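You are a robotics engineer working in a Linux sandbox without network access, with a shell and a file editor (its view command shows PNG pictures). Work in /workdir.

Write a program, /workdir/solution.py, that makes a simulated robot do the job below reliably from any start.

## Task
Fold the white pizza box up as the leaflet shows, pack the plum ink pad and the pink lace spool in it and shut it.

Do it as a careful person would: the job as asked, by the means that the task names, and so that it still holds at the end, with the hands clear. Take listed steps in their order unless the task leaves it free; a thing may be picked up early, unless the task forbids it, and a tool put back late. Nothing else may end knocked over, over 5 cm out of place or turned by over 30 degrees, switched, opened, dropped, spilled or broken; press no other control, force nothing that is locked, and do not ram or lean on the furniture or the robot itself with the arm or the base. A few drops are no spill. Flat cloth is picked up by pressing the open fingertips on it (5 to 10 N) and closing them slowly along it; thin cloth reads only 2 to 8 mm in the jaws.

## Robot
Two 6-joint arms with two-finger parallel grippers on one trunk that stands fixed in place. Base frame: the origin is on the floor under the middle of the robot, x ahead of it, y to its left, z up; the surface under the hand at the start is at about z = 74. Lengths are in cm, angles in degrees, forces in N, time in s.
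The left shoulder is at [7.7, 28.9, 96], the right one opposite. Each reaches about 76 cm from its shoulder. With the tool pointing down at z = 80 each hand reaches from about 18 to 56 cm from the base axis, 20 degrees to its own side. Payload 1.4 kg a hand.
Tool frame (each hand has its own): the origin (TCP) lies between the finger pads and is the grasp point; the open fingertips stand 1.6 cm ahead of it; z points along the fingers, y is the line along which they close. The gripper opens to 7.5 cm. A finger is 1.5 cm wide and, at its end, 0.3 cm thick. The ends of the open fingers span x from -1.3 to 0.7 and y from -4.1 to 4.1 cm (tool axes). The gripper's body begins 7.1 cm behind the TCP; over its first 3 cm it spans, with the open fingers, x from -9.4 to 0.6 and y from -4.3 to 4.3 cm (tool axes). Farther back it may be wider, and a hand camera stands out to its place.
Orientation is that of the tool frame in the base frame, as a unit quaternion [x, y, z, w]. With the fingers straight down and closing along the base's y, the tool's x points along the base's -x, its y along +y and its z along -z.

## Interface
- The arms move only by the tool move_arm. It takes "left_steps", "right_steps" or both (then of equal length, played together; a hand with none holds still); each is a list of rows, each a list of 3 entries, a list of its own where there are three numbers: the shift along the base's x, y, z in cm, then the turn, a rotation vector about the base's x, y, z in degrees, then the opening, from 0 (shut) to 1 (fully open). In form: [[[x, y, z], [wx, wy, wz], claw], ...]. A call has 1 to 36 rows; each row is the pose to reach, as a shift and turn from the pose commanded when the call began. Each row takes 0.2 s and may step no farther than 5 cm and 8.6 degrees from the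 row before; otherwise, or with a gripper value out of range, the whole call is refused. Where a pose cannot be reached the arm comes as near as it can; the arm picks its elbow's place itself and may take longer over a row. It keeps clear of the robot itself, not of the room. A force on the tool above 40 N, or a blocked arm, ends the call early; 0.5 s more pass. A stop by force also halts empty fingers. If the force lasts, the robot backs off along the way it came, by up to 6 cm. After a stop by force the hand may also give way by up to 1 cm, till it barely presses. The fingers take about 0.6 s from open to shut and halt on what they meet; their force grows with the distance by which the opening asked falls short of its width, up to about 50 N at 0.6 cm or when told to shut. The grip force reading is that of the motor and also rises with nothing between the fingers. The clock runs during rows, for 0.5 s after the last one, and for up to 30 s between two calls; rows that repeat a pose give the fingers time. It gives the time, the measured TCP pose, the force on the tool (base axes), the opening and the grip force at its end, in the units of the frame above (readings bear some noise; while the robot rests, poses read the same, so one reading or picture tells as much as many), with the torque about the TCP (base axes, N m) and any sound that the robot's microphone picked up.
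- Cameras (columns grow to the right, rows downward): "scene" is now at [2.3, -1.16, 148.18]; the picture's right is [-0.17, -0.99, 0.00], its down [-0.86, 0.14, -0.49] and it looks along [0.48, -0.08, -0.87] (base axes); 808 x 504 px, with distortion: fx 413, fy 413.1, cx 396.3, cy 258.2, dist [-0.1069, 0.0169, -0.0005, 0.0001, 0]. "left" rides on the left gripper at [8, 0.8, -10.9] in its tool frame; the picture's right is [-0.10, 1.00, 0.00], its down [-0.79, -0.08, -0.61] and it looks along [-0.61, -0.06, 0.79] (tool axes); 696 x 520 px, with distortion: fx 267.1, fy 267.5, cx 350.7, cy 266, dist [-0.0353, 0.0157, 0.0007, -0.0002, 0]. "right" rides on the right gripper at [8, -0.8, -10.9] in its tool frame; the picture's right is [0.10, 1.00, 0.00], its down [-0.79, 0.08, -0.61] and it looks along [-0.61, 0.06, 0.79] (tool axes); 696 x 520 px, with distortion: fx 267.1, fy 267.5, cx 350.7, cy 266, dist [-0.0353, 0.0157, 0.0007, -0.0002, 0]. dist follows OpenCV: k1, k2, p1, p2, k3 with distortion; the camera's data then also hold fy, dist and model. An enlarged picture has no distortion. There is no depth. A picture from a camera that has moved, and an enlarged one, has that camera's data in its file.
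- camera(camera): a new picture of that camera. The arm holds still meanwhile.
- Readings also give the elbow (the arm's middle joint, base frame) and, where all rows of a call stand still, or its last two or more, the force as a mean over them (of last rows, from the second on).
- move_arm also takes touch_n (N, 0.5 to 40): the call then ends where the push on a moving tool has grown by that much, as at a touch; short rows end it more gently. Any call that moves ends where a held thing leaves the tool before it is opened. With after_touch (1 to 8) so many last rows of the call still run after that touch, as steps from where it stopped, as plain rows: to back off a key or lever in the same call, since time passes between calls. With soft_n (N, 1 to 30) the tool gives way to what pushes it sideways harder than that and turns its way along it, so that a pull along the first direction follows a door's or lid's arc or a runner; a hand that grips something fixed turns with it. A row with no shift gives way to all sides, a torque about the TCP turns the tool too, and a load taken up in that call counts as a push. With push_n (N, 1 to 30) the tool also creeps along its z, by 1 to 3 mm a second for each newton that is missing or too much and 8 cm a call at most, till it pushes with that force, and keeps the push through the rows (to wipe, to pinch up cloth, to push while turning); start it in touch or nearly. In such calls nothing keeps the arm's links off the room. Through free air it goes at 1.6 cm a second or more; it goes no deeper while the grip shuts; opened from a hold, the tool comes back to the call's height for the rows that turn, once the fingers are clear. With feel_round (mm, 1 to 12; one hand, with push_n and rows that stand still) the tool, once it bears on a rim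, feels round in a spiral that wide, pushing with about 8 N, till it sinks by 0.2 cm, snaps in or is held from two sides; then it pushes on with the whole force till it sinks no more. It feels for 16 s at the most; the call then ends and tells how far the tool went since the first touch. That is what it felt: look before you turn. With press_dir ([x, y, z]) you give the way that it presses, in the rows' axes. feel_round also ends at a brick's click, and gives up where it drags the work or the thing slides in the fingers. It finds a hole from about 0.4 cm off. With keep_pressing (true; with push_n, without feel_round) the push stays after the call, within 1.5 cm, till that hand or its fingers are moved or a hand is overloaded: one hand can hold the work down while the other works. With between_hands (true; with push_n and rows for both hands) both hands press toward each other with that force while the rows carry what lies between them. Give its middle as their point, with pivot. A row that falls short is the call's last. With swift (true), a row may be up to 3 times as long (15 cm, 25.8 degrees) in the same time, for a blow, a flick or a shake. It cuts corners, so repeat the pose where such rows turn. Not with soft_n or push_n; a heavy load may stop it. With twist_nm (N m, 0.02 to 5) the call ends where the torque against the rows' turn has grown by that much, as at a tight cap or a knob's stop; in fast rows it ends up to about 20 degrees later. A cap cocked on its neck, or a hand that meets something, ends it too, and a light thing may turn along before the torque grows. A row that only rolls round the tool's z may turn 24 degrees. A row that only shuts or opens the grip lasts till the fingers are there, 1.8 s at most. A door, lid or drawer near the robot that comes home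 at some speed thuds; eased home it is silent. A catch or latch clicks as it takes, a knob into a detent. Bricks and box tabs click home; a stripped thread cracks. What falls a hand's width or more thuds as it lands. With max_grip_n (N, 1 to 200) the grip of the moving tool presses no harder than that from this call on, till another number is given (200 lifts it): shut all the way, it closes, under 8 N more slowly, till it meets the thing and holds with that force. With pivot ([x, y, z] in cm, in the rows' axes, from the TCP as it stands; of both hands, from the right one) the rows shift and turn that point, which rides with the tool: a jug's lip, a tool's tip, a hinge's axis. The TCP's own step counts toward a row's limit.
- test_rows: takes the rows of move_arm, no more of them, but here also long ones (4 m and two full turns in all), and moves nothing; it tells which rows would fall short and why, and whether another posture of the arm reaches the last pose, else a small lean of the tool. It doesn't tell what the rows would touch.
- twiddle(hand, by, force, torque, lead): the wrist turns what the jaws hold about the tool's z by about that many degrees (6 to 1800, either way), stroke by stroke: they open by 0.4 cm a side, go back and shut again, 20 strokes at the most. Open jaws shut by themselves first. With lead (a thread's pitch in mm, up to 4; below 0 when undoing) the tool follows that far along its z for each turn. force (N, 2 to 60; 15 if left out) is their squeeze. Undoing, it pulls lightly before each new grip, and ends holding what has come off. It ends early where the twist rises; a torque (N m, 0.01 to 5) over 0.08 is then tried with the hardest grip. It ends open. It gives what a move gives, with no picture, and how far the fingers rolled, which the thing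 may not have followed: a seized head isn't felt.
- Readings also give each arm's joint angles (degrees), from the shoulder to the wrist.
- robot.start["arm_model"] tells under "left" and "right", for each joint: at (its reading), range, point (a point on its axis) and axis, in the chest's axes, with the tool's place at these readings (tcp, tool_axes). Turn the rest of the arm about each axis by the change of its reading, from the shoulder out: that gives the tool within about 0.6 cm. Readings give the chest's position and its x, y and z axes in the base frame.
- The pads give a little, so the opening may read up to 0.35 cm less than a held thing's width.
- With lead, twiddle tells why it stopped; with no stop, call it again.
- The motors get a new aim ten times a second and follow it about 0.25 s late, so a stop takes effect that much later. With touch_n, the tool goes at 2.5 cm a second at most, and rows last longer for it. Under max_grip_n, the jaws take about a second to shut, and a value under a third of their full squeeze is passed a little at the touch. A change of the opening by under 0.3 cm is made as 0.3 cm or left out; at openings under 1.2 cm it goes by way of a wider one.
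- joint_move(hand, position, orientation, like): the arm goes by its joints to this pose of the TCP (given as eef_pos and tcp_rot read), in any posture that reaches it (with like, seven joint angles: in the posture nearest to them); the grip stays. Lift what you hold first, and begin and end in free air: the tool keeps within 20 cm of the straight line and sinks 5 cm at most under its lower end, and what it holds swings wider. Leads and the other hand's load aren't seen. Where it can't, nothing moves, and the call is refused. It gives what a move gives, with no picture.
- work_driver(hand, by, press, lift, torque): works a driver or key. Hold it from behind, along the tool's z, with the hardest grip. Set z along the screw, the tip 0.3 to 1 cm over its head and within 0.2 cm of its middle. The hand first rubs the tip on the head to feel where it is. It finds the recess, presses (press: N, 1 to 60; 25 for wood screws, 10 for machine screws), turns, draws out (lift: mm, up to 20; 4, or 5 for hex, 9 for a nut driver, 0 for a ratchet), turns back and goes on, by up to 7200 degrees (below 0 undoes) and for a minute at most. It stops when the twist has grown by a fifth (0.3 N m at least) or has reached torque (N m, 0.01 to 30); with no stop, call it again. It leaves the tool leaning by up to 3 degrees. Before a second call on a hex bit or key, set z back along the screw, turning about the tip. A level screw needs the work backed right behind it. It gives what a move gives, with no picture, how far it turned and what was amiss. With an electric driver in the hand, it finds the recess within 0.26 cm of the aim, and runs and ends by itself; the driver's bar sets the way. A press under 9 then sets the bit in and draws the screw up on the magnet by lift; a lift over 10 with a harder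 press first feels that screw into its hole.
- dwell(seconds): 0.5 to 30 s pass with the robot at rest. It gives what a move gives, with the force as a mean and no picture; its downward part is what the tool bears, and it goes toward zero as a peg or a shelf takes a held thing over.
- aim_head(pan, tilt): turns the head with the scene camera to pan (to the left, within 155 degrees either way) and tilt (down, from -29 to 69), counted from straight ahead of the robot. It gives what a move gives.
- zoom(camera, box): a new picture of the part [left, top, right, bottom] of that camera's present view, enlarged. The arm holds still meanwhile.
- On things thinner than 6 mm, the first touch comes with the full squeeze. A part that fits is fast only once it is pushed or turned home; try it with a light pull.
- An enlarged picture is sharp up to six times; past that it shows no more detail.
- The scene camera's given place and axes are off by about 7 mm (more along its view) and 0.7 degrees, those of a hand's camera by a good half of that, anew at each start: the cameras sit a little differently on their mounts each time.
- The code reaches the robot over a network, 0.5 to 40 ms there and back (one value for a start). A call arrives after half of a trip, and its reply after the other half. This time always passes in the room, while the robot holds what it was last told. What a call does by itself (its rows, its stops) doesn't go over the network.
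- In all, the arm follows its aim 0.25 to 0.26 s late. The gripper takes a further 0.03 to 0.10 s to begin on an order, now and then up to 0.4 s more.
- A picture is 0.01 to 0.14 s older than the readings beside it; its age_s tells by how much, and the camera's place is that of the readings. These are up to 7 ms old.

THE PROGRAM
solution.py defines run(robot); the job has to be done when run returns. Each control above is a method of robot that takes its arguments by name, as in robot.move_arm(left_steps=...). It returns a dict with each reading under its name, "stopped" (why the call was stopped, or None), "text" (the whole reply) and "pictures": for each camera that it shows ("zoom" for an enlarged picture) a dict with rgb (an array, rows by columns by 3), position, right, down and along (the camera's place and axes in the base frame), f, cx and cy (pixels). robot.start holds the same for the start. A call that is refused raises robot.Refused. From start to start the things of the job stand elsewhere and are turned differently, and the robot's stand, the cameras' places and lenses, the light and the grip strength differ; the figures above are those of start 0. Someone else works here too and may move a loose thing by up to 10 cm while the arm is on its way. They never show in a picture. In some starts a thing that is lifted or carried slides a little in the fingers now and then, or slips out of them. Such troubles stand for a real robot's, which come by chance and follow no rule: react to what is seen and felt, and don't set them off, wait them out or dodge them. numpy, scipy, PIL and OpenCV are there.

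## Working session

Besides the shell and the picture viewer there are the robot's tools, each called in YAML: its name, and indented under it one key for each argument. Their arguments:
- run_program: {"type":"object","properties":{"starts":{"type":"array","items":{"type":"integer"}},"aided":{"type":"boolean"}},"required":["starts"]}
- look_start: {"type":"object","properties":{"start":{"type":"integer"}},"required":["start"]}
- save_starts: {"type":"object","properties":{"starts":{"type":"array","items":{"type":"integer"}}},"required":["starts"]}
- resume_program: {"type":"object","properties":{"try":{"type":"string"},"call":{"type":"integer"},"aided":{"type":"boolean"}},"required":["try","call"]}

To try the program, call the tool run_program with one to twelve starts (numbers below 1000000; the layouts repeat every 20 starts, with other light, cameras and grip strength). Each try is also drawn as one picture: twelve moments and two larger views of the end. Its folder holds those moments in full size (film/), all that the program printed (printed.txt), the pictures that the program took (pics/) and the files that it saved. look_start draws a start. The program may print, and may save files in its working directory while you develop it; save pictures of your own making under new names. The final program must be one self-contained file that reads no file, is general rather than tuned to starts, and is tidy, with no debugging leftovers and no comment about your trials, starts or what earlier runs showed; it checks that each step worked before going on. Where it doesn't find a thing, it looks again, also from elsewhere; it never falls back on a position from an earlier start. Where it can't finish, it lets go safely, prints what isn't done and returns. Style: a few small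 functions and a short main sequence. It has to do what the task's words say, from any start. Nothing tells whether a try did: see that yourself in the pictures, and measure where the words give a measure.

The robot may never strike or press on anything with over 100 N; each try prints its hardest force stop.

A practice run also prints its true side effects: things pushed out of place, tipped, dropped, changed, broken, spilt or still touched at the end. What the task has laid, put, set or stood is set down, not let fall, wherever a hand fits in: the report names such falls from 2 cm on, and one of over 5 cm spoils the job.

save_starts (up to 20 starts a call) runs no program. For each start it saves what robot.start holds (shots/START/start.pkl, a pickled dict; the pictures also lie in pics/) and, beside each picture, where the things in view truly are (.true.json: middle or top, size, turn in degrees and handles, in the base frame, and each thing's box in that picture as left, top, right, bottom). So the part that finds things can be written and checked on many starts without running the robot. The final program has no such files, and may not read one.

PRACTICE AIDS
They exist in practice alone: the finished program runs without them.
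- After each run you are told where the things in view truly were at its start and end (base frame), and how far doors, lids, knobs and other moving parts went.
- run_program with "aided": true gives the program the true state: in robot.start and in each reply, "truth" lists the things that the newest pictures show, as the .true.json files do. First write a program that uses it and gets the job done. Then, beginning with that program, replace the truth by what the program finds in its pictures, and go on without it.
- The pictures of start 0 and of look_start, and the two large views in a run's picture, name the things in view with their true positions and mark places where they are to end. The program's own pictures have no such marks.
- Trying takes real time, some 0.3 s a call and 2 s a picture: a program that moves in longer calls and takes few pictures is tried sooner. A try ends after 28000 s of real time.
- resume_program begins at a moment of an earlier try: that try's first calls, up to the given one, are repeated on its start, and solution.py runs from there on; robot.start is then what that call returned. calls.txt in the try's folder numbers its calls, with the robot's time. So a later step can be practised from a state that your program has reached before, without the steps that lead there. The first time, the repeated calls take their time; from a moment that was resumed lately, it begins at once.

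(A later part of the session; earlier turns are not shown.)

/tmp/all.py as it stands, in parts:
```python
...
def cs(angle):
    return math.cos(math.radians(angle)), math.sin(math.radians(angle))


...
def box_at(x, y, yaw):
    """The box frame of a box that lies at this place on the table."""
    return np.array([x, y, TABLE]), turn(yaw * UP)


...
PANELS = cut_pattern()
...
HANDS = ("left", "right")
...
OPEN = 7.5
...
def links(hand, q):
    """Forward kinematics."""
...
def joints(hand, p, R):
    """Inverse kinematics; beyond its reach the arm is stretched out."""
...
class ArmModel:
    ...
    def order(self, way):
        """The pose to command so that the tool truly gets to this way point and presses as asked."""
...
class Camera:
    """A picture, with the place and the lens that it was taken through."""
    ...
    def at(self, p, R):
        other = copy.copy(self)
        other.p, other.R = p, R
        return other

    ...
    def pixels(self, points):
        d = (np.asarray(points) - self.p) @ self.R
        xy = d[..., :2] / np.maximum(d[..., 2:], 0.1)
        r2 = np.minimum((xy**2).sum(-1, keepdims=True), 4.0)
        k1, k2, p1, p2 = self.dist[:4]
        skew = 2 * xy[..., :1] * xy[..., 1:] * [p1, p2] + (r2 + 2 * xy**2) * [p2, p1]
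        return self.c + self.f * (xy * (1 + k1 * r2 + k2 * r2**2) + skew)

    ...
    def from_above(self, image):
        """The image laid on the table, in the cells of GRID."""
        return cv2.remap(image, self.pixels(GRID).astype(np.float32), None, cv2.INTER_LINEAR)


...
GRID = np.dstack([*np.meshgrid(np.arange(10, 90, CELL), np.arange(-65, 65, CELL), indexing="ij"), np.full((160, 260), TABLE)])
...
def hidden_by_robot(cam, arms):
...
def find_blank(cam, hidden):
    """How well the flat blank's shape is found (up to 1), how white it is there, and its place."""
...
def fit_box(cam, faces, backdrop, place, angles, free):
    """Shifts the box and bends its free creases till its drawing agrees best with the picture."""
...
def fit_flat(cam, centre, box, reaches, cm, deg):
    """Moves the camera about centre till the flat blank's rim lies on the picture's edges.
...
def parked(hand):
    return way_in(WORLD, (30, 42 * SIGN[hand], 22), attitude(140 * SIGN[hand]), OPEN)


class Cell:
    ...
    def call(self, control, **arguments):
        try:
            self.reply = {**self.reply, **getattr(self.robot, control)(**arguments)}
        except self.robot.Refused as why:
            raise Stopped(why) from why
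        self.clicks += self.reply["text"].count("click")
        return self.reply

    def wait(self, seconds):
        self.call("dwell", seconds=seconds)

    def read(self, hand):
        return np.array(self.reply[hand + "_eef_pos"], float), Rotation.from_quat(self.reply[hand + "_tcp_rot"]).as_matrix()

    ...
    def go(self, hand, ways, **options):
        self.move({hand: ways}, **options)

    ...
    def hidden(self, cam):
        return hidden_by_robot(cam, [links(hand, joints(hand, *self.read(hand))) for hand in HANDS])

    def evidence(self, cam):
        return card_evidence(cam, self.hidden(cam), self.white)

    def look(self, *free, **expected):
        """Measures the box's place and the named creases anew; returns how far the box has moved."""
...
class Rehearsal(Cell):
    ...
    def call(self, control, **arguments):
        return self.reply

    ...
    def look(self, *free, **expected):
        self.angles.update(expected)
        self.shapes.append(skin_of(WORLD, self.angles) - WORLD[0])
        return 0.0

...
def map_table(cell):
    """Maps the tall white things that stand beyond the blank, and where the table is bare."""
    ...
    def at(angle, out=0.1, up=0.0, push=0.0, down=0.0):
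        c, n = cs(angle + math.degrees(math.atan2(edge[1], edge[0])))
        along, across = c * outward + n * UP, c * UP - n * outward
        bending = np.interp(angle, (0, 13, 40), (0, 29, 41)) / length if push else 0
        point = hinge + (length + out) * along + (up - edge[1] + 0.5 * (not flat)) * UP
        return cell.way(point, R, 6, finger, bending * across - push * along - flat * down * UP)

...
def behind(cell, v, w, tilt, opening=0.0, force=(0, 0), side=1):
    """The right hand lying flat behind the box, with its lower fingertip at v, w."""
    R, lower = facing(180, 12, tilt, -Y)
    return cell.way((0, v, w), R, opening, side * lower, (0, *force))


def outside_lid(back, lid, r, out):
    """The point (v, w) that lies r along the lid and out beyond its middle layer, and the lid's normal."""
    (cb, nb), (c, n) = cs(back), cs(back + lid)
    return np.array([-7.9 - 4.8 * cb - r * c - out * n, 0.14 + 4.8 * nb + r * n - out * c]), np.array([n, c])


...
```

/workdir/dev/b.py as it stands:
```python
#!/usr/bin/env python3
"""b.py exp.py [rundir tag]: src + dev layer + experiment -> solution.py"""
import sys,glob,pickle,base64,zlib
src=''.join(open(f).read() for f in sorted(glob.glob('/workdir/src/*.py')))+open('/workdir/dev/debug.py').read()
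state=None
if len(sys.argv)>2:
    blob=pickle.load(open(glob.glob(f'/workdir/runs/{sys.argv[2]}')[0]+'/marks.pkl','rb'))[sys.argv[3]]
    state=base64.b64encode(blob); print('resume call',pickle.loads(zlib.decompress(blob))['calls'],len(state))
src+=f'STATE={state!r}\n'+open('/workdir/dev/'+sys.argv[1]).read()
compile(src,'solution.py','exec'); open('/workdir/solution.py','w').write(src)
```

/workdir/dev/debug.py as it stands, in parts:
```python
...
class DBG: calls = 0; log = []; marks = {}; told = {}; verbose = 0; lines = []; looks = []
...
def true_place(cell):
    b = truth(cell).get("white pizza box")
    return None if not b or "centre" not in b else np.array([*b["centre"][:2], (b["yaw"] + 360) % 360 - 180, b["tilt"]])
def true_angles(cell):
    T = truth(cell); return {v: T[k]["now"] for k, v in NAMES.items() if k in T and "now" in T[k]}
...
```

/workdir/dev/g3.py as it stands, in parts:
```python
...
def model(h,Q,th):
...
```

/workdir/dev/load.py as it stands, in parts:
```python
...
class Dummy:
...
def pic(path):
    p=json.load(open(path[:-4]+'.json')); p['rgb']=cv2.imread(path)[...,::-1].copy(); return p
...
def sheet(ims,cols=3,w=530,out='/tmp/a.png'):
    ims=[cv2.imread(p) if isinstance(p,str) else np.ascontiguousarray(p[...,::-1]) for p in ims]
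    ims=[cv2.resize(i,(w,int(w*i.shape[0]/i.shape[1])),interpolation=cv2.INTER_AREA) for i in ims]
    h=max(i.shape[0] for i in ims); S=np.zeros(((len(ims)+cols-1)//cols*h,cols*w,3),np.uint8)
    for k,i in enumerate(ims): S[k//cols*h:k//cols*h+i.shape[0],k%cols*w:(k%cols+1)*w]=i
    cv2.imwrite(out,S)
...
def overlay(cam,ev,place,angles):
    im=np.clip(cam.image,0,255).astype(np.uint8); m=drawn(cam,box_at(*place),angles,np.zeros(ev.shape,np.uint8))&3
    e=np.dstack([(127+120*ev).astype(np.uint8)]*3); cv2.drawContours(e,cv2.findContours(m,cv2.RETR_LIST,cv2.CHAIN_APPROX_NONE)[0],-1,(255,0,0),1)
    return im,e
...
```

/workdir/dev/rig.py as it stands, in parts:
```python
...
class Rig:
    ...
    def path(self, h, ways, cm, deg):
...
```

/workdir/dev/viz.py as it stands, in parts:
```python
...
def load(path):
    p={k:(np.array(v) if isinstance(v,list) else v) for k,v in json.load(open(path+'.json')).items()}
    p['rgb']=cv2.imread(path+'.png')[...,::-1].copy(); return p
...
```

```bash
cd /workdir && cat > dev/x12.py <<'E'
def experiment(cell):
    DBG.verbose = 2
    cell.wait(0.5)
    r = cell.call("camera", camera="scene")
    tp = true_place(cell); print("place", tp, true_angles(cell))
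    cell.box = box_at(*tp[:3])
    def swinging(lid, push, down, back=90, out=0.0):
        (cb, nb), (c, n) = cs(back), cs(lid)
        tilt = math.degrees(math.acos(-(0.14 - 0.14 * c + 1.14 * n) / OPEN)) - lid + 90 - back
        lower = np.array([-7.9 - 3.66 * cb - 0.14 * nb, 0.14 + 3.66 * nb - 0.14 * cb])
        hinge, normal = outside_lid(back, lid, 0, 0.3)
        behind_wall = (lower + OPEN * np.array(cs(72)) - hinge) @ normal / normal[0] if tilt > 72 else 0
        return behind(cell, lower[0] - behind_wall - out, lower[1], min(tilt, 72), OPEN, (push, -down))
    cell.aim["right"] = cell.model["right"].order(swinging(81, 0, 6))
    print(cell.reply["right_wrist_force"], cell.reply["right_joint angles"], cell.reply["right_eef_pos"])
    for angle, down in ((83, 7), (86, 8), (89, 10), (92, 12), (92, 14)):
        cell.go("right", [swinging(angle, 1, down)], cm=0.5, deg=4)
        print(angle, down, cell.reply["right_wrist_force"], cell.reply["right_moment"], cell.reply["right_joint angles"], cell.reply["right_eef_pos"])
        cell.call("zoom", camera="scene", box=[230, 100, 630, 350])
        cell.call("camera", camera="left")
        print(true_angles(cell))
    cell.wait(2); print(cell.reply["right_wrist_force"])
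E
python3 dev/b.py x12.py
```

```text
(no output)
```

resume_program:
  try: "136_start7016"
  call: 492
  aided: true

```text
start 7016: the program ran to its end; ended at 1248 s after 18 calls; force stops 0; side effects: kit box lid is still touched; picture: runs/137_start7016/film.png
truly, at the start (base frame, cm): white pizza box middle [27.5, 3.5, 74.1], turned 169.0 degrees; plum ink pad middle [36.3, 30.7, 74.8], turned -66.0 degrees; white pizza box inside top [27.5, 3.4, 74.3], turned 169.0 degrees; pink lace spool middle [35.5, -39.2, 74.9], turned -123.0 degrees; white pizza box front wall middle [29.5, 13.7, 74.1], turned to -0.0 degrees (shut 90.0, open 0.0); white pizza box wall top middle [30.1, 16.4, 74.1], turned to -0.0 degrees (shut 90.0, open 0.0); white pizza box inner wall middle [30.6, 19.0, 74.1], turned to 0.0 degrees (shut 90.0, open 0.0); white pizza box left front ear middle [40.4, 11.7, 74.1], turned to -0.0 degrees (shut 90.0, open 0.0); white pizza box right front ear middle [18.7, 16.0, 74.1], turned to -0.0 degrees (shut 90.0, open 0.0); white pizza box left side middle [38.4, 1.4, 74.1], turned to 0.0 degrees (shut 90.0, open 0.0); white pizza box right side middle [16.7, 5.7, 74.1], turned to 0.0 degrees (shut 90.0, open 0.0); white pizza box back wall middle [25.5, -6.6, 74.1], turned to -0.0 degrees (shut 90.0, open 0.0); white pizza box left back ear middle [36.4, -8.7, 74.1], turned to 0.0 degrees (shut 90.0, open 0.0); white pizza box right back ear middle [14.7, -4.4, 74.1], turned to 0.0 degrees (shut 90.0, open 0.0); white pizza box lid flap middle [21.8, -25.4, 74.1], turned to 0.0 degrees (shut 90.0, open 0.0); white pizza box lid middle [23.6, -16.2, 74.1], turned to -0.0 degrees (shut 90.0, open 0.0)
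truly, at the end (base frame, cm): white pizza box middle [40.5, 7.0, 74.1], turned 179.0 degrees; white pizza box lid middle [40.4, 6.6, 78.6], turned to 92.0 degrees (shut 90.0, open 0.0); white pizza box back wall middle [40.3, -0.9, 76.6], turned to 90.5 degrees (shut 90.0, open 0.0); white pizza box right back ear middle [34.4, -0.4, 76.5], turned to 90.0 degrees (shut 90.0, open 0.0); white pizza box right lid wing middle [32.3, 7.0, 76.8], turned to 92.3 degrees (shut 90.0, open 0.0); white pizza box left side middle [49.1, 6.8, 76.6], turned to 91.3 degrees (shut 90.0, open 0.0); white pizza box right side middle [31.9, 7.2, 76.6], turned to 91.3 degrees (shut 90.0, open 0.0); white pizza box wall top middle [40.6, 14.6, 79.0], turned to 84.8 degrees (shut 90.0, open 0.0); white pizza box lid flap middle [40.6, 13.9, 76.3], turned to 88.1 degrees (shut 90.0, open 0.0); white pizza box inner wall middle [40.6, 14.3, 76.6], turned to 94.4 degrees (shut 90.0, open 0.0); white pizza box front wall middle [40.7, 15.0, 76.6], turned to 89.4 degrees (shut 90.0, open 0.0); kit box leaflet middle [60.4, -10.0, 87.3], turned -96.0 degrees; pink t-shirt middle [51.5, 50.7, 76.2], its own corners (two of the hem, then the upper outer ends) [[53.8, 45.7, 74.3], [50.9, 51.1, 74.2], [57.7, 54.0, 74.1], [40.0, 46.3, 74.1]], the middle of its top edge [48.0, 55.3, 74.2], 22% lying open
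truly, parts that move: white pizza box front wall turns from 90 (shut) to 0 (open) degrees: -0 at the start, -1.1 to 91.4 on the way, 89.4 at the end; white pizza box wall top turns from 90 (shut) to 0 (open) degrees: -0 at the start, -0.1 to 90.6 on the way, 84.8 at the end; white pizza box inner wall turns from 90 (shut) to 0 (open) degrees: 0 at the start, 0 to 110.1 on the way, 94.4 at the end; white pizza box left front ear turns from 90 (shut) to 0 (open) degrees: -0 at the start, -74.3 to 152.5 on the way, 89.6 at the end; white pizza box right front ear turns from 90 (shut) to 0 (open) degrees: -0 at the start, -71.4 to 152.7 on the way, 89.6 at the end; white pizza box left side turns from 90 (shut) to 0 (open) degrees: 0 at the start, 0 to 159.5 on the way, 91.3 at the end; white pizza box right side turns from 90 (shut) to 0 (open) degrees: 0 at the start, 0 to 158.6 on the way, 91.3 at the end; white pizza box back wall turns from 90 (shut) to 0 (open) degrees: -0 at the start, -2 to 90.6 on the way, 90.5 at the end
place [40.5  7.  -1.   0. ] {'far': 91.3, 'near': 91.3, 'far back ear': 89.5, 'near back ear': 89.5, 'front': 89.4, 'top': 84.7, 'inner': 94.4, 'back': 86.9, 'lid': 87.7, 'flap': 90.3, 'far wing': 91.6, 'near wing': 92.4}
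[2.5, 1.1, 2.1] [37.1, 39.9, 0.0, 94.0, 24.0, 83.3, 45.1] [40.24, 2.26, 80.67]
#3 R[-0.33 -4.92 6.78]|5 w7.5 [40.5 7. -1. 0. ]
83 7 [-2.9, -3.2, 2.5] [0.13, 0.0, 0.04] [37.7, 40.7, 0.0, 92.2, 25.9, 84.4, 45.2] [40.21, 2.39, 80.56]
{'far': 91.3, 'near': 91.3, 'far back ear': 89.5, 'front': 89.4, 'top': 84.7, 'inner': 94.4, 'back': 87.1, 'lid': 89.1, 'flap': 89.6, 'far wing': 91.6, 'near wing': 92.4}
#6 R[-0.32 -4.76 6.54]|7 w7.5 [40.5 7. -1. 0. ] lid=92 flap=88
86 8 [-4.8, -4.3, 1.1] [0.1, -0.03, 0.03] [38.6, 42.2, 0.0, 89.2, 29.2, 86.7, 45.2] [40.21, 2.54, 80.31]
{'far': 91.3, 'near': 91.3, 'far back ear': 89.5, 'front': 89.4, 'top': 84.7, 'inner': 94.4, 'back': 87.5, 'lid': 92.2, 'flap': 87.4, 'far wing': 91.6, 'near wing': 92.3}
#9 R[-0.33 -4.59 6.32]|8 w7.5 [40.5 7. -1. 0. ] back=88 lid=94
89 10 [-2.6, -3.8, 6.4] [0.13, 0.04, 0.02] [39.6, 43.9, 0.0, 86.1, 32.5, 89.0, 45.2] [40.19, 2.71, 80.09]
{'far': 91.3, 'near': 91.3, 'far back ear': 89.5, 'front': 89.4, 'top': 84.8, 'inner': 94.4, 'back': 88.5, 'lid': 93.6, 'flap': 86.1, 'far wing': 91.6, 'near wing': 92.3}
#12 R[-0.34 -4.35 6.35]|13 w7.5 [40.5 7. -1. 0. ] back=90 lid=92
92 12 [-3.8, -6.8, 10.4] [0.36, 0.0, 0.03] [40.3, 45.5, 0.0, 82.6, 36.2, 90.5, 45.6] [40.17, 2.94, 80.12]
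{'far': 91.3, 'near': 91.3, 'far back ear': 90.0, 'front': 89.4, 'top': 84.8, 'inner': 94.4, 'back': 90.5, 'lid': 91.6, 'flap': 88.6, 'far wing': 91.6, 'near wing': 92.3}
#15 R[-0.34 -4.35 6.3 ]|10 w7.5 [40.5 7. -1. 0. ]
92 14 [1.3, -2.2, 10.0] [0.27, 0.08, -0.02] [40.4, 45.6, 0.0, 82.6, 36.1, 90.5, 45.5] [40.17, 2.94, 80.07]
{'far': 91.3, 'near': 91.3, 'far back ear': 90.1, 'front': 89.4, 'top': 84.8, 'inner': 94.4, 'back': 90.5, 'lid': 92.0, 'flap': 88.1, 'far wing': 91.6, 'near wing': 92.3}
[1.0, -3.7, 10.8]
calls 18 real 21s
```

```bash
cd /workdir && python3 - <<'E'
exec(open('dev/load.py').read())
fs=sorted(glob.glob('/workdir/runs/137_start7016/pics/*.png'))
print([f.split('/')[-1] for f in fs])
z=[f for f in fs if 'zoom' in f]; l=[f for f in fs if 'left' in f]
sheet([z[0],z[-1],l[-1]],cols=3,w=640)
E
```

```text
['554_scene.png', '556_zoom.png', '557_left.png', '559_zoom.png', '560_left.png', '562_zoom.png', '563_left.png', '565_zoom.png', '566_left.png', '568_zoom.png', '569_left.png']
```

View /tmp/a.png

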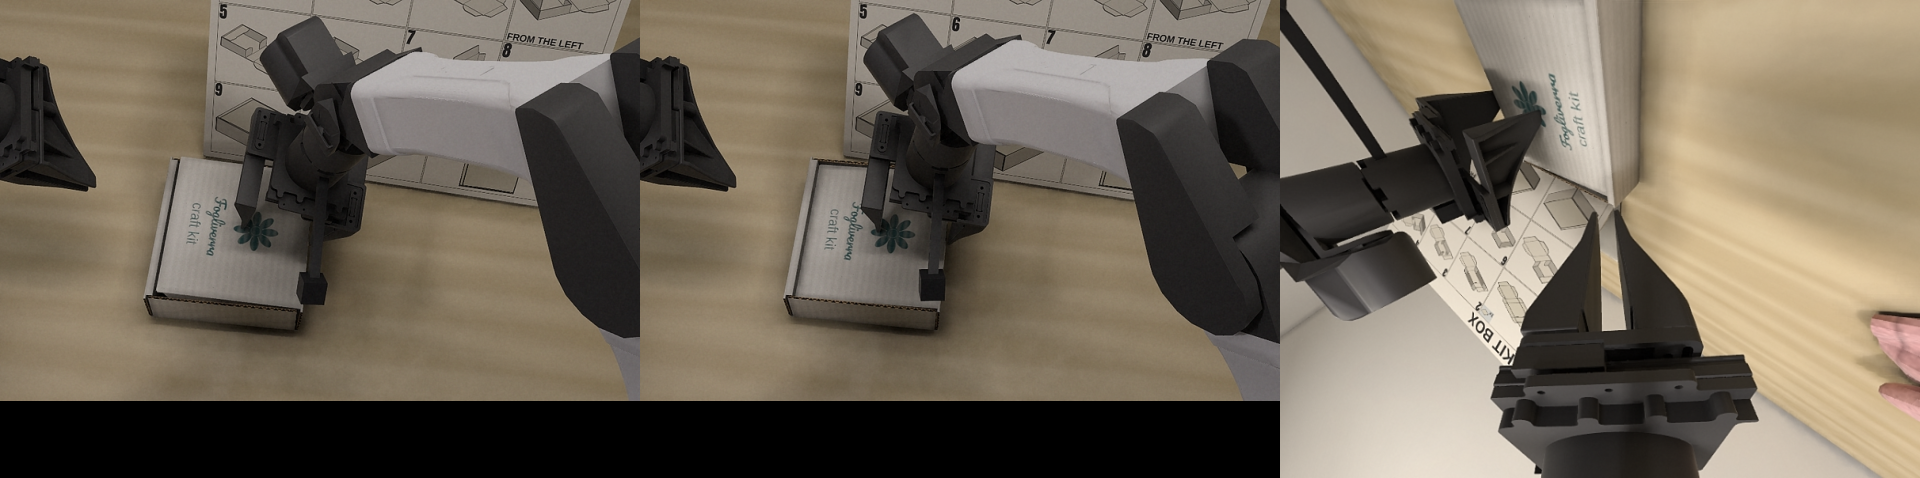

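```bash
cd /workdir && cat src/b_seeing.py | sed -n '/^def card_evidence/,/^def search_box/p' ; sed -n '/^def search_box/,/^def /p' src/b_seeing.py; sed -n '/^def survey/,/^def /p' src/d_survey.py; sed -n '/^def note_obstacles/,/^def /p' src/d_survey.py; grep -n "^def \|^class " src/d_survey.py src/b_seeing.py
```

```text
def card_evidence(cam, hidden, white):
    """1 where the picture is as white as card, -1 where it shows wood or a cut edge, 0 where unknown."""
    return np.where(hidden, 0, np.clip((cam.whiteness() / white - 0.9) / 0.045, -1, 1)).astype(np.float32)


def edge_evidence(cam):
    """Near 1 on thin brown lines, such as the card's cut edges."""
    lines = cv2.morphologyEx(cam.image[..., 0] / (cam.image[..., 2] + 8), cv2.MORPH_TOPHAT, np.ones((9, 9)))
    return cv2.GaussianBlur(np.clip((lines - 0.05) / 0.2, 0, 1), (0, 0), 1.2)


def flat_template(yaw, size=150):
    faces = (FACES @ turn(yaw * UP).T)[..., 1::-1]
    return fill(np.zeros((size, size), np.uint8), faces / CELL + size // 2, 1)


def find_blank(cam, hidden):
    """How well the flat blank's shape is found (up to 1), how white it is there, and its place."""
    found = []
    for white in (0.88, 0.94, 1.0, 1.06):
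        padded = cv2.copyMakeBorder(cam.from_above(card_evidence(cam, hidden, white)), 75, 75, 75, 75, cv2.BORDER_CONSTANT, value=0)
        for yaw in range(-60, 61, 3):
            inside = flat_template(yaw)
            around = cv2.dilate(inside, np.ones((9, 9))) - inside
            template = (inside / inside.sum() - around / around.sum()).astype(np.float32) / 2
            _, best, _, (column, row) = cv2.minMaxLoc(cv2.matchTemplate(padded, template, cv2.TM_CCORR)[:-1, :-1])
            found.append((best, white, (*GRID[row, column, :2], yaw)))
    return max(found)


def search_box(cam, faces, backdrop, place, angles):
def search_box(cam, faces, backdrop, place, angles):
    """Where round this place the box's drawing covers the most card."""
    def cover(x):
        return faces[drawn(cam, box_at(*x), angles, backdrop.copy()) == 1].sum()

    shifts = np.arange(-12, 13, 3)
    return max((place + (x, y, yaw) for x in shifts for y in shifts for yaw in range(-30, 31, 15)), key=cover)


def fit_box(cam, faces, backdrop, place, angles, free):
def survey(cell):
    """Finds the blank and takes it as the measure of where the head's camera truly is."""
    cell.park(*HANDS)
    for pan, tilt in ((5, 63), (0, 68), (18, 56), (-18, 56)):
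        cell.call("aim_head", pan=pan, tilt=tilt)
        cell.eye = Camera(cell.call("camera", camera="scene")["pictures"]["scene"])
        fit, cell.white, place = find_blank(cell.eye, cell.hidden(cell.eye))
        if fit > 0.55:
            break
    else:
        return False
    cell.box = box_at(*place)
    map_table(cell)
    cell.look()
    cam, _, _ = fit_flat(cell.picture(corners(cell.box, {})), cell.box[0], cell.box, (8, 4, 2, 2), 0.8, 0.8)
    cell.eye = cell.eye.at(cam.p, cam.R)
    map_table(cell)
    return True


def map_table(cell):
src/d_survey.py:11:def survey(cell):
src/d_survey.py:31:def map_table(cell):
src/d_survey.py:51:def sight_of_blank(cell, hand, cam, read, reaches):
src/d_survey.py:60:def calibrate(cell, hand):
src/b_seeing.py:5:class Camera:
src/b_seeing.py:56:def sample(image, pixels):
src/b_seeing.py:60:def fill(canvas, polygons, value):
src/b_seeing.py:66:def climb(score, x, directions, steps):
src/b_seeing.py:83:def cut_edges(length, clear):
src/b_seeing.py:104:def skin_of(box, angles):
src/b_seeing.py:112:def drawn(cam, box, angles, canvas):
src/b_seeing.py:133:def hidden_by_robot(cam, arms):
src/b_seeing.py:143:def card_evidence(cam, hidden, white):
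src/b_seeing.py:148:def edge_evidence(cam):
src/b_seeing.py:154:def flat_template(yaw, size=150):
src/b_seeing.py:159:def find_blank(cam, hidden):
src/b_seeing.py:173:def search_box(cam, faces, backdrop, place, angles):
src/b_seeing.py:182:def fit_box(cam, faces, backdrop, place, angles, free):
src/b_seeing.py:216:def fit_flat(cam, centre, box, reaches, cm, deg):
src/b_seeing.py:250:def finger_corners(cam, read, width):
src/b_seeing.py:270:def patches(cam, colour):
src/b_seeing.py:279:def find_item(cam, item, near=None):
```

```bash
cd /workdir && sed -n 60,216p src/b_seeing.py; sed -n 31,50p src/d_survey.py
```

```text
def fill(canvas, polygons, value):
    for polygon in np.clip(polygons, -2000, 4000):
        cv2.fillPoly(canvas, [np.round(16 * polygon).astype(np.int32)], value, shift=4)
    return canvas


def climb(score, x, directions, steps):
    """Pattern search for the greatest score."""
    best = score(x)
    for step in steps:
        for _ in range(10):
            before = best
            for direction in directions:
                for trial in (x + step * direction, x - step * direction):
                    value = score(trial)
                    if value > best:
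                        x, best = trial, value
                        break
            if best == before:
                break
    return x, best


def cut_edges(length, clear):
    """The blank's cut edges in short pieces: panel number, both ends and outward normal of each."""
    outlines = [np.array(panel[3], np.float32) for panel in PANELS.values()]
    pieces = []
    for number, outline in enumerate(outlines):
        for a, b in zip(outline, np.roll(outline, -1, 0)):
            normal = unit([(b - a)[1], (a - b)[0]])
            stops = np.linspace(a, b, int(np.linalg.norm(b - a) / length) + 1)
            for start, end in zip(stops, stops[1:]):
                beyond = [tuple(map(float, (start + end) / 2 + d * normal)) for d in clear]
                if all(cv2.pointPolygonTest(other, point, False) < 0 for other in outlines for point in beyond):
                    pieces.append((number, [[*start, 0], [*end, 0]], [*normal, 0]))
    return [np.array(column) for column in zip(*pieces)]


CUT_PANEL, CUT_ENDS, CUT_NORMAL = cut_edges(0.9, (0.1, 0.35))
_, RIM_ENDS, RIM_NORMAL = cut_edges(0.5, (0.15, 0.5, 0.9))
FACES = np.array([[(u, v, 0) for u, v in (panel[3] + panel[3][-1:] * 12)[:12]] for panel in PANELS.values()])
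SLOTS = np.array([[(s * u, v, CARD) for u, v in ((3, 7), (6.5, 7), (6.5, 7.5), (3, 7.5))] for s in SIDE])


def skin_of(box, angles):
    """Points all over the card."""
    R, t = (np.array(column) for column in zip(*folded(angles).values()))
    edges = np.hstack(np.linspace(FACES, np.roll(FACES, 1, axis=1), 14))
    flat = np.hstack(np.linspace(edges, (FACES.min(1) + FACES.max(1))[:, None] / 2, 3, endpoint=False))
    return np.unique((flat @ R.transpose(0, 2, 1) + t[:, None]).reshape(-1, 3).round(1), axis=0) @ box[1].T + box[0]


def drawn(cam, box, angles, canvas):
    """Marks on the canvas where the camera would see level faces of the card (1), steep ones (2) and cut edges (4)."""
    cam = cam.at(box[1].T @ (cam.p - box[0]), box[1].T @ cam.R)
    R, t = (np.array(column) for column in zip(*folded(angles).values()))
    half = CARD / 2 * R[:, None, :, 2]
    faces = FACES @ R.transpose(0, 2, 1) + t[:, None]
    steep = R[:, 2, 2] * np.sign(((cam.p - t) * R[:, :, 2]).sum(1)) < 0.4
    both_faces = cam.pixels(np.stack([faces + half, faces - half], axis=1))
    for panel in np.argsort(faces[..., 2].min(1) + faces[..., 2].max(1)):
        fill(canvas, both_faces[panel], 1 + int(steep[panel]))
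    ends = CUT_ENDS @ R[CUT_PANEL].transpose(0, 2, 1) + t[CUT_PANEL, None]
    middle, eye = (ends.mean(1) - t[:, None]) @ R, (cam.p - t[:, None]) @ R
    share = middle[..., 2:] / (middle[..., 2:] - eye[..., 2:] + 1e-9)
    hit = (middle + share * (eye - middle))[..., :2]
    covered = (hit > FACES.min(1)[:, None, :2]) & (hit < FACES.max(1)[:, None, :2]) & (share > 0.003) & (share < 1)
    facing_eye = ((eye[CUT_PANEL, 0] - CUT_ENDS[:, 0]) * CUT_NORMAL).sum(1) > 0
    strips = np.hstack([ends + half[CUT_PANEL], (ends - half[CUT_PANEL])[:, ::-1]])
    shown = cam.pixels(np.vstack([strips[facing_eye & ~covered.all(2).any(0)], SLOTS]))
    return cv2.fillPoly(canvas, list(np.round(16 * np.clip(shown, -2000, 4000)).astype(np.int32)), 4, shift=4)


def hidden_by_robot(cam, arms):
    mask = cv2.dilate(cv2.morphologyEx(cam.dark(0.4), cv2.MORPH_OPEN, np.ones((7, 7))), np.ones((7, 7)))
    for arm in arms:
        for point in np.vstack([np.linspace(a, b, 12) for a, b in zip(arm.points[1:4], arm.points[2:5])]):
            depth = (point - cam.p) @ cam.R[:, 2]
            if depth > 10:
                cv2.circle(mask, tuple(map(int, cam.pixels(point))), int(7.5 * cam.f[0] / depth), 1, -1)
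    return mask > 0


def card_evidence(cam, hidden, white):
    """1 where the picture is as white as card, -1 where it shows wood or a cut edge, 0 where unknown."""
    return np.where(hidden, 0, np.clip((cam.whiteness() / white - 0.9) / 0.045, -1, 1)).astype(np.float32)


def edge_evidence(cam):
    """Near 1 on thin brown lines, such as the card's cut edges."""
    lines = cv2.morphologyEx(cam.image[..., 0] / (cam.image[..., 2] + 8), cv2.MORPH_TOPHAT, np.ones((9, 9)))
    return cv2.GaussianBlur(np.clip((lines - 0.05) / 0.2, 0, 1), (0, 0), 1.2)


def flat_template(yaw, size=150):
    faces = (FACES @ turn(yaw * UP).T)[..., 1::-1]
    return fill(np.zeros((size, size), np.uint8), faces / CELL + size // 2, 1)


def find_blank(cam, hidden):
    """How well the flat blank's shape is found (up to 1), how white it is there, and its place."""
    found = []
    for white in (0.88, 0.94, 1.0, 1.06):
        padded = cv2.copyMakeBorder(cam.from_above(card_evidence(cam, hidden, white)), 75, 75, 75, 75, cv2.BORDER_CONSTANT, value=0)
        for yaw in range(-60, 61, 3):
            inside = flat_template(yaw)
            around = cv2.dilate(inside, np.ones((9, 9))) - inside
            template = (inside / inside.sum() - around / around.sum()).astype(np.float32) / 2
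            _, best, _, (column, row) = cv2.minMaxLoc(cv2.matchTemplate(padded, template, cv2.TM_CCORR)[:-1, :-1])
            found.append((best, white, (*GRID[row, column, :2], yaw)))
    return max(found)


def search_box(cam, faces, backdrop, place, angles):
    """Where round this place the box's drawing covers the most card."""
    def cover(x):
        return faces[drawn(cam, box_at(*x), angles, backdrop.copy()) == 1].sum()

    shifts = np.arange(-12, 13, 3)
    return max((place + (x, y, yaw) for x in shifts for y in shifts for yaw in range(-30, 31, 15)), key=cover)


def fit_box(cam, faces, backdrop, place, angles, free):
    """Shifts the box and bends its free creases till its drawing agrees best with the picture."""
    def drawing(x, canvas):
        return drawn(cam, box_at(*x[:3]), {**angles, **dict(zip(free, x[3:]))}, canvas)

    def score(x, edge_weight):
        marks = drawing(x, backdrop.copy())
        agreement = [cv2.mean(image, marks & mark)[0] * cv2.countNonZero(marks & mark) for mark, image in gains.items()]
        return np.dot(agreement, (1, 1, edge_weight)) - trust @ np.minimum(abs(x - guess)[3:], 40)

    def refined(x, edge_weights):
        for edge_weight in edge_weights:
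            merit = partial(score, edge_weight=edge_weight)
            for bend in bends:
                trials = x + np.outer(np.arange(-150, 151, 3), bend)
                x = max([x, *(trial for trial in trials if (lowest < trial[3:]).all() and (trial[3:] < highest).all())], key=merit)
            x, best = climb(merit, x, shifts + [10 * bend for bend in bends], (0.3, 0.12, 0.05))
        return x, best

    guess = np.r_[place, [angles[name] for name in free]]
    trust = np.array([15 if name == "far" else 3 for name in free])    # the far side looks much the same at 15 and at 50 degrees
    gains = {1: faces, 2: np.maximum(faces, -0.15), 4: edge_evidence(cam) * (faces != 0)}   # steep faces take on the table's colour
    axes, lowest = np.eye(len(guess)), np.array([-75 if "ear" in name else -8 for name in free])
    highest = np.array([100 if name in ("back", "lid") else 125 for name in free])
    shifts = [axes[0], axes[1], 4 * axes[2], 4 * axes[2] - 0.45 * axes[0]]
    bends = list(axes[3:]) + [axes[3 + i] - axes[3 + j] for i, a in enumerate(free) for j, b in enumerate(free) if PANELS[b][0] == a]
    shifted, _ = climb(partial(score, edge_weight=0), guess, shifts, (2, 0.7, 0.25))
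    nearby = np.arange(-6, 7) * 0.45
    nudged = max((guess + x * axes[0] + y * axes[1] for x in nearby for y in nearby), key=partial(score, edge_weight=9))
    x, _ = max(refined(shifted, (0, 4, 9)), refined(nudged, (4, 9)), key=lambda result: result[1])
    covered = faces[drawing(x, np.zeros_like(backdrop)) == 1]
    return x[:3], dict(zip(free, x[3:])), covered.sum() / (abs(covered).sum() + 1)


def fit_flat(cam, centre, box, reaches, cm, deg):
def map_table(cell):
    """Maps the tall white things that stand beyond the blank, and where the table is bare."""
    outline = (FACES @ cell.box[1].T + cell.box[0] - GRID[0, 0])[..., 1::-1] / CELL
    blank = cv2.dilate(fill(np.zeros(GRID.shape[:2], np.uint8), outline, 1), np.ones((5, 5))) > 0
    cell.white = np.percentile(cell.eye.from_above(cell.eye.whiteness())[blank], 65)
    white = cell.eye.from_above(cell.evidence(cell.eye))
    red, green, _ = cell.eye.from_above(cell.eye.image).transpose(2, 0, 1) + 1
    redness, x = red / green, GRID[..., 0]
    beyond = (x > cell.box[0][0] + 8) & ~blank & (white > 0) & (redness < np.median(redness[blank]) + 0.07)
    solid = cv2.morphologyEx(cv2.morphologyEx(beyond.astype(np.uint8), cv2.MORPH_CLOSE, np.ones((3, 3))), cv2.MORPH_OPEN, np.ones((17, 17)))
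    _, labels = cv2.connectedComponents(solid)
    tall = solid * np.isin(labels, labels[x > 75])    # what is tall hides the table far behind it
    cell.obstacles = cv2.morphologyEx(tall, cv2.MORPH_CLOSE, np.ones((1, 31)))
    cell.distances = CELL * (cv2.distanceTransform(1 - cell.obstacles, cv2.DIST_L2, 5) - cv2.distanceTransform(cell.obstacles, cv2.DIST_L2, 5))
    wood = (white < 0) & (redness < np.median(redness[white < 0]) + 0.08)
    cell.bare = CELL * cv2.distanceTransform(cv2.medianBlur((wood | blank).astype(np.uint8), 3), cv2.DIST_L2, 5)
    on_table = np.median(cell.bare[:, abs(GRID[0, :, 1]) < 25], axis=1) > 2
    cell.table_edge = min(corners(cell.box, {})[:, 0].min(), x[on_table, 0].min(initial=99) - 2)
```

```bash
cd /workdir && cat > dev/t_shut.py <<'E'
exec(open('/workdir/dev/load.py').read())
def offline(run):
    d=glob.glob(f'/workdir/runs/{run}')[0]
    cell=Cell(Dummy())
    arms=[links(h,joints(h,*parked(h)[:2])) for h in HANDS]
    cell.hidden=lambda cam: hidden_by_robot(cam,arms)
    scenes=sorted(glob.glob(d+'/pics/*scene.png'),key=lambda s:int(s.split('/')[-1].split('_')[0]))
    cell.eye=Camera(pic(scenes[-1] if len(scenes)<3 else scenes[2]))
    fit,cell.white,place=find_blank(cell.eye,cell.hidden(cell.eye)); cell.box=box_at(*place); map_table(cell)
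    zs=sorted(glob.glob(d+'/pics/*zoom.png'),key=lambda s:int(s.split('/')[-1].split('_')[0]))
    cam=Camera(pic(zs[0])); cell.picture=lambda *a: cam
    cell.look()
    cam,_,_=fit_flat(Camera(pic(zs[1])),cell.box[0],cell.box,(8,4,2,2),0.8,0.8); cell.eye=cell.eye.at(cam.p,cam.R); map_table(cell)
    return cell,zs
def fit_of(cell,z,place,angles,free):
    cam=Camera(pic(z)).at(cell.eye.p,cell.eye.R)
    rows, columns = np.array([(20, 90), (20, 170), (80, 90), (80, 170)]).T
    lift = cv2.getPerspectiveTransform(np.float32([columns, rows]).T.copy(), np.float32(cam.pixels(GRID[rows, columns])))
    faces, backdrop = cell.evidence(cam), cv2.warpPerspective(cell.obstacles, lift, cam.image.shape[1::-1])
    p,b,f=fit_box(cam,faces,backdrop,np.array(place,float),angles,free)
    return p,b,f,cam,faces,backdrop
OPENED={n:90.0 for n in PANELS}; OPENED.update(top=85,inner=95,back=42,lid=0,flap=60)
SHUTTED={**OPENED,'back':88,'lid':94,'flap':85}
if __name__=='__main__':
    cell,zs=offline('136_start7016'); print([z.split('/')[-1] for z in zs[-9:]])
    ims=[]
    for z,ang in ((zs[-8],OPENED),(zs[-7],OPENED),(zs[-7],SHUTTED)):
        p,b,f,cam,faces,bd=fit_of(cell,z,(40.5,6.5,-1),ang,['back','lid']); print(p,b,f)
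        ims+=list(overlay(cam,faces,p,{**ang,**b}))
    sheet(ims,cols=2,w=640)
E
ls runs/136_start7016/pics | sort -n | head -16 | tr '\n' ' '; python3 dev/t_shut.py
```

```text
000_left.json 000_left.png 000_right.json 000_right.png 000_scene.json 000_scene.png 006_scene.json 006_scene.png 007_zoom.json 007_zoom.png 008_zoom.json 008_zoom.png 011_left.json 011_left.png 013_left.json 013_left.png ['540_zoom.png', '542_zoom.png', '559_zoom.png', '567_zoom.png', '574_zoom.png', '581_zoom.png', '589_zoom.png', '596_zoom.png', '603_zoom.png']
[ 45.52  12.07 -12.12] {'back': np.float64(107.5), 'lid': np.float64(-16.2)} 0.92270297
[36.54  7.8  86.4 ] {'back': np.float64(105.60000000000001), 'lid': np.float64(-4.8)} 0.75893354
[ 40.77   7.38 -90.96] {'back': np.float64(106.60000000000001), 'lid': np.float64(116.70000000000003)} 0.8911524
```

View /tmp/a.png

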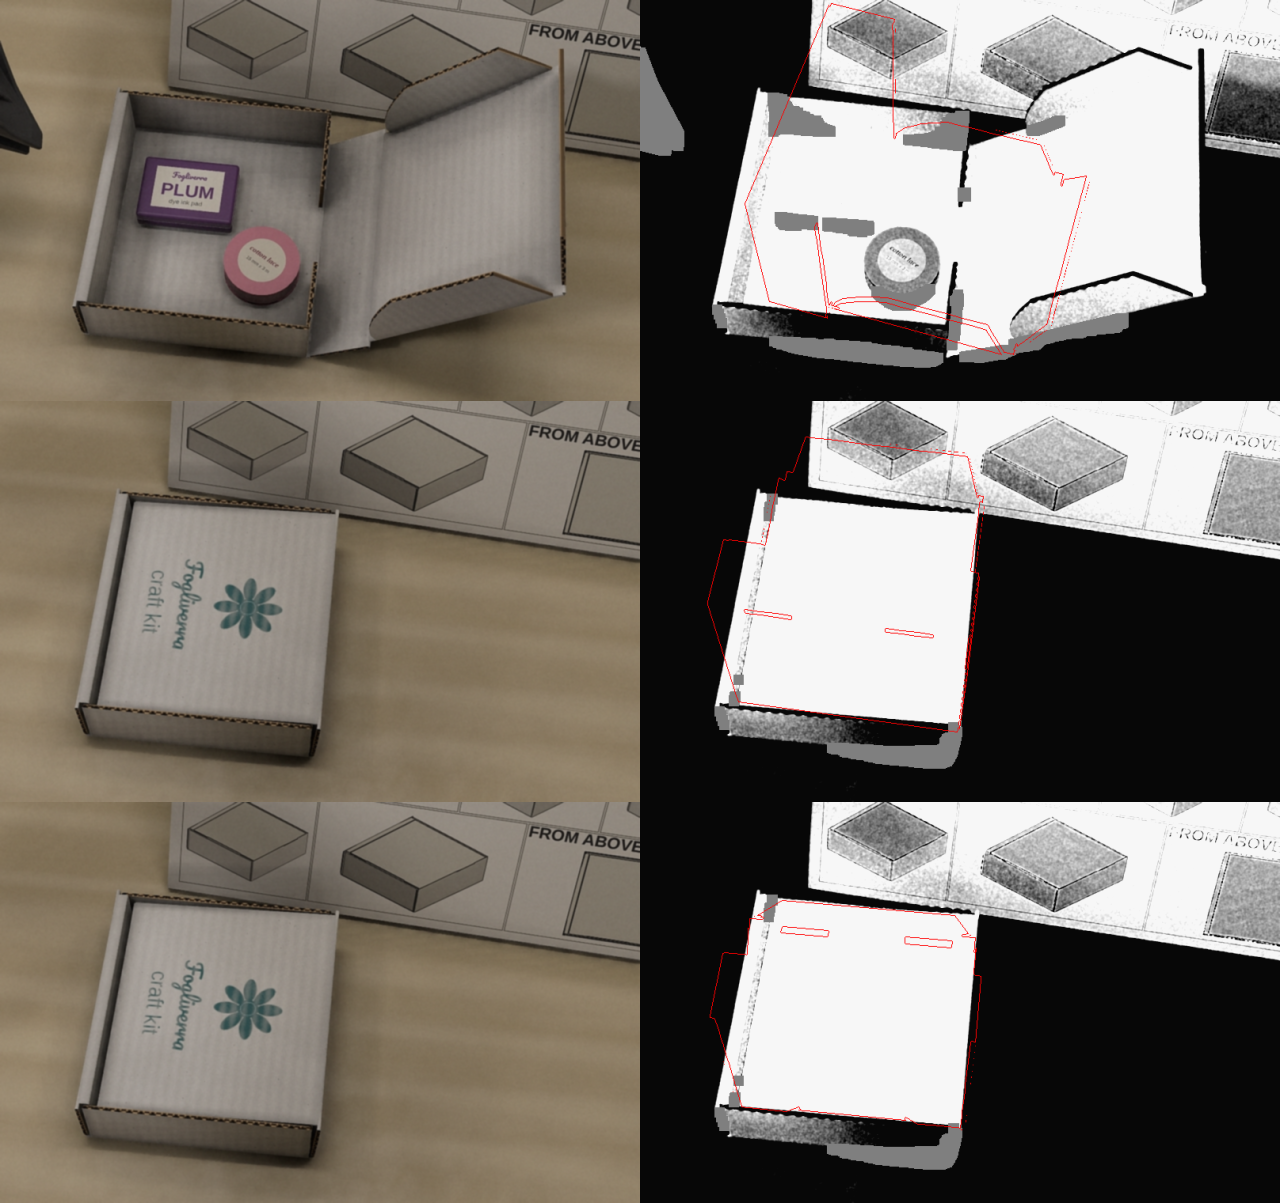

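```bash
cd /workdir && sed -i "s/OPENED.update(top=85/OPENED[next(iter(PANELS))]=0.0; OPENED.update(top=85/" dev/t_shut.py && python3 -c "
exec(open('dev/load.py').read()); print(list(PANELS))" && python3 dev/t_shut.py
```

```text
['floor', 'front', 'top', 'inner', 'back', 'lid', 'flap', 'far', 'far front ear', 'far back ear', 'far wing', 'near', 'near front ear', 'near back ear', 'near wing']
['540_zoom.png', '542_zoom.png', '559_zoom.png', '567_zoom.png', '574_zoom.png', '581_zoom.png', '589_zoom.png', '596_zoom.png', '603_zoom.png']
[39.48  7.52 -1.48] {'back': np.float64(42.0), 'lid': np.float64(0.5999999999999999)} 0.9773217
[40.26  7.5  90.28] {'back': np.float64(67.1), 'lid': np.float64(0.0)} 0.99366665
[39.58  7.33 -0.6 ] {'back': np.float64(88.5), 'lid': np.float64(23.3)} 0.94385296
```

View /tmp/a.png

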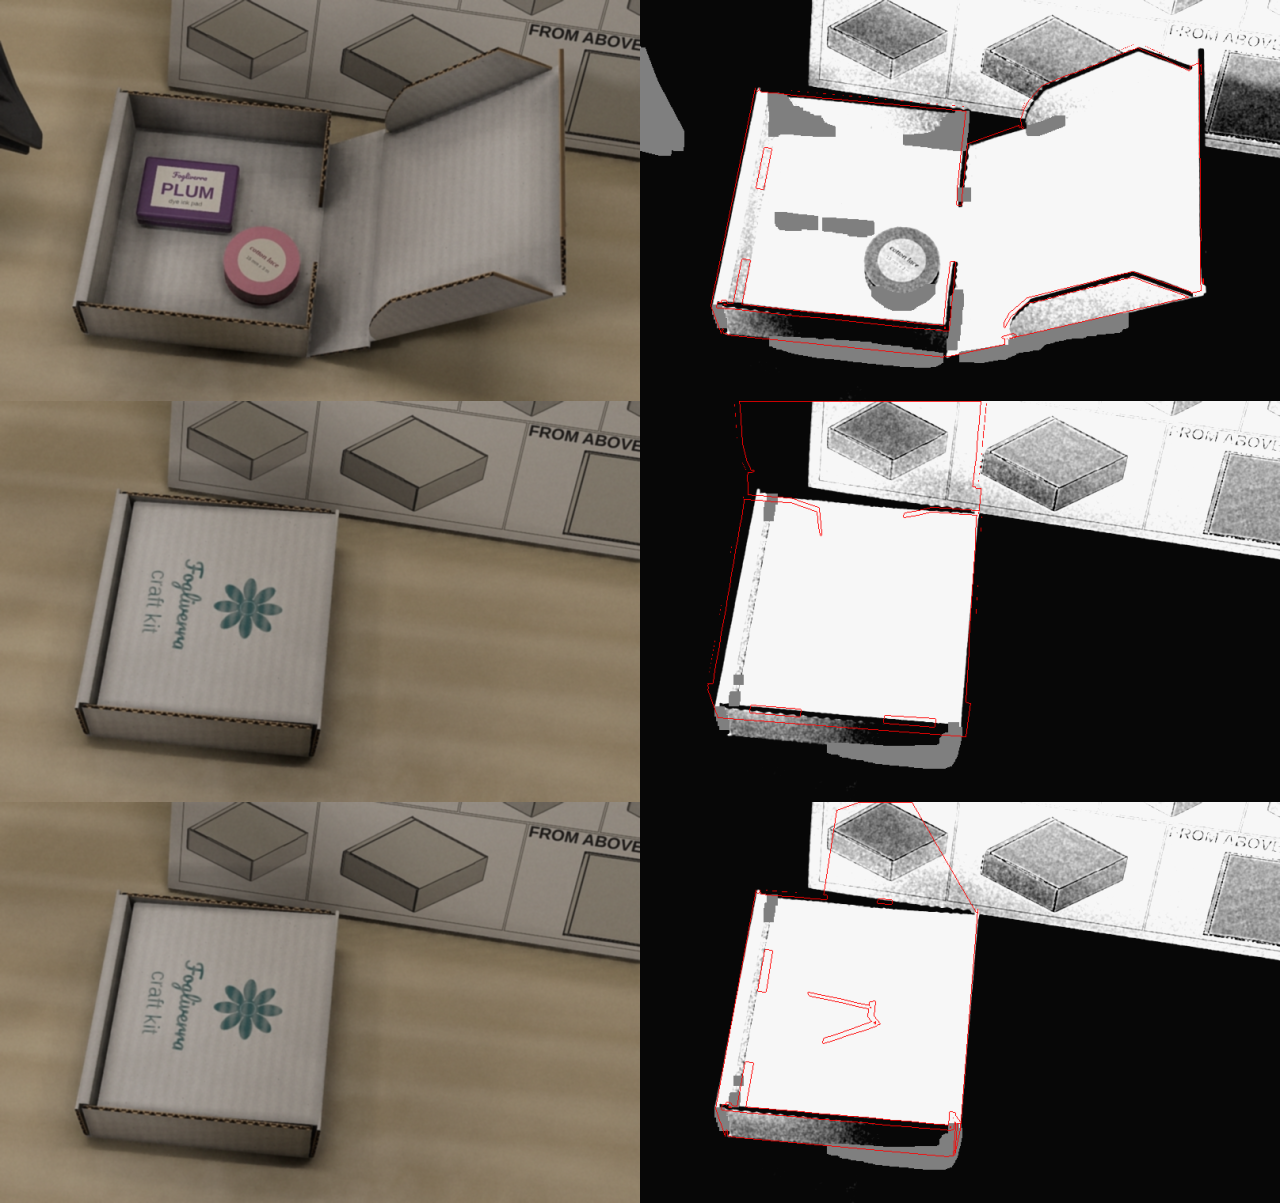

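```bash
cd /workdir && cat > /tmp/t.py <<'E'
import sys; sys.path.insert(0,'/workdir/dev')
from t_shut import *
cell,zs=offline('136_start7016')
p,b,f,cam,faces,bd=fit_of(cell,zs[-7],(40.5,6.5,-1),SHUTTED,['back','lid','flap']); print(p,b,f,cell.white)
top=np.clip(cell.eye.from_above(cell.eye.image),0,255).astype(np.uint8)
ev=cell.eye.from_above(cell.evidence(cell.eye))
g=lambda a:np.dstack([a.astype(np.uint8)]*3)
sheet([np.clip(cell.eye.image,0,255).astype(np.uint8),top[::-1,::-1],g(127+120*ev)[::-1,::-1],g(255*cell.obstacles)[::-1,::-1],g(255*bd),g(127+120*faces)],cols=2,w=700)
E
python3 /tmp/t.py
```

```text
[39.6   7.33 -0.6 ] {'back': np.float64(88.5), 'lid': np.float64(25.0), 'flap': np.float64(63.0)} 0.9396908 0.9376017
```

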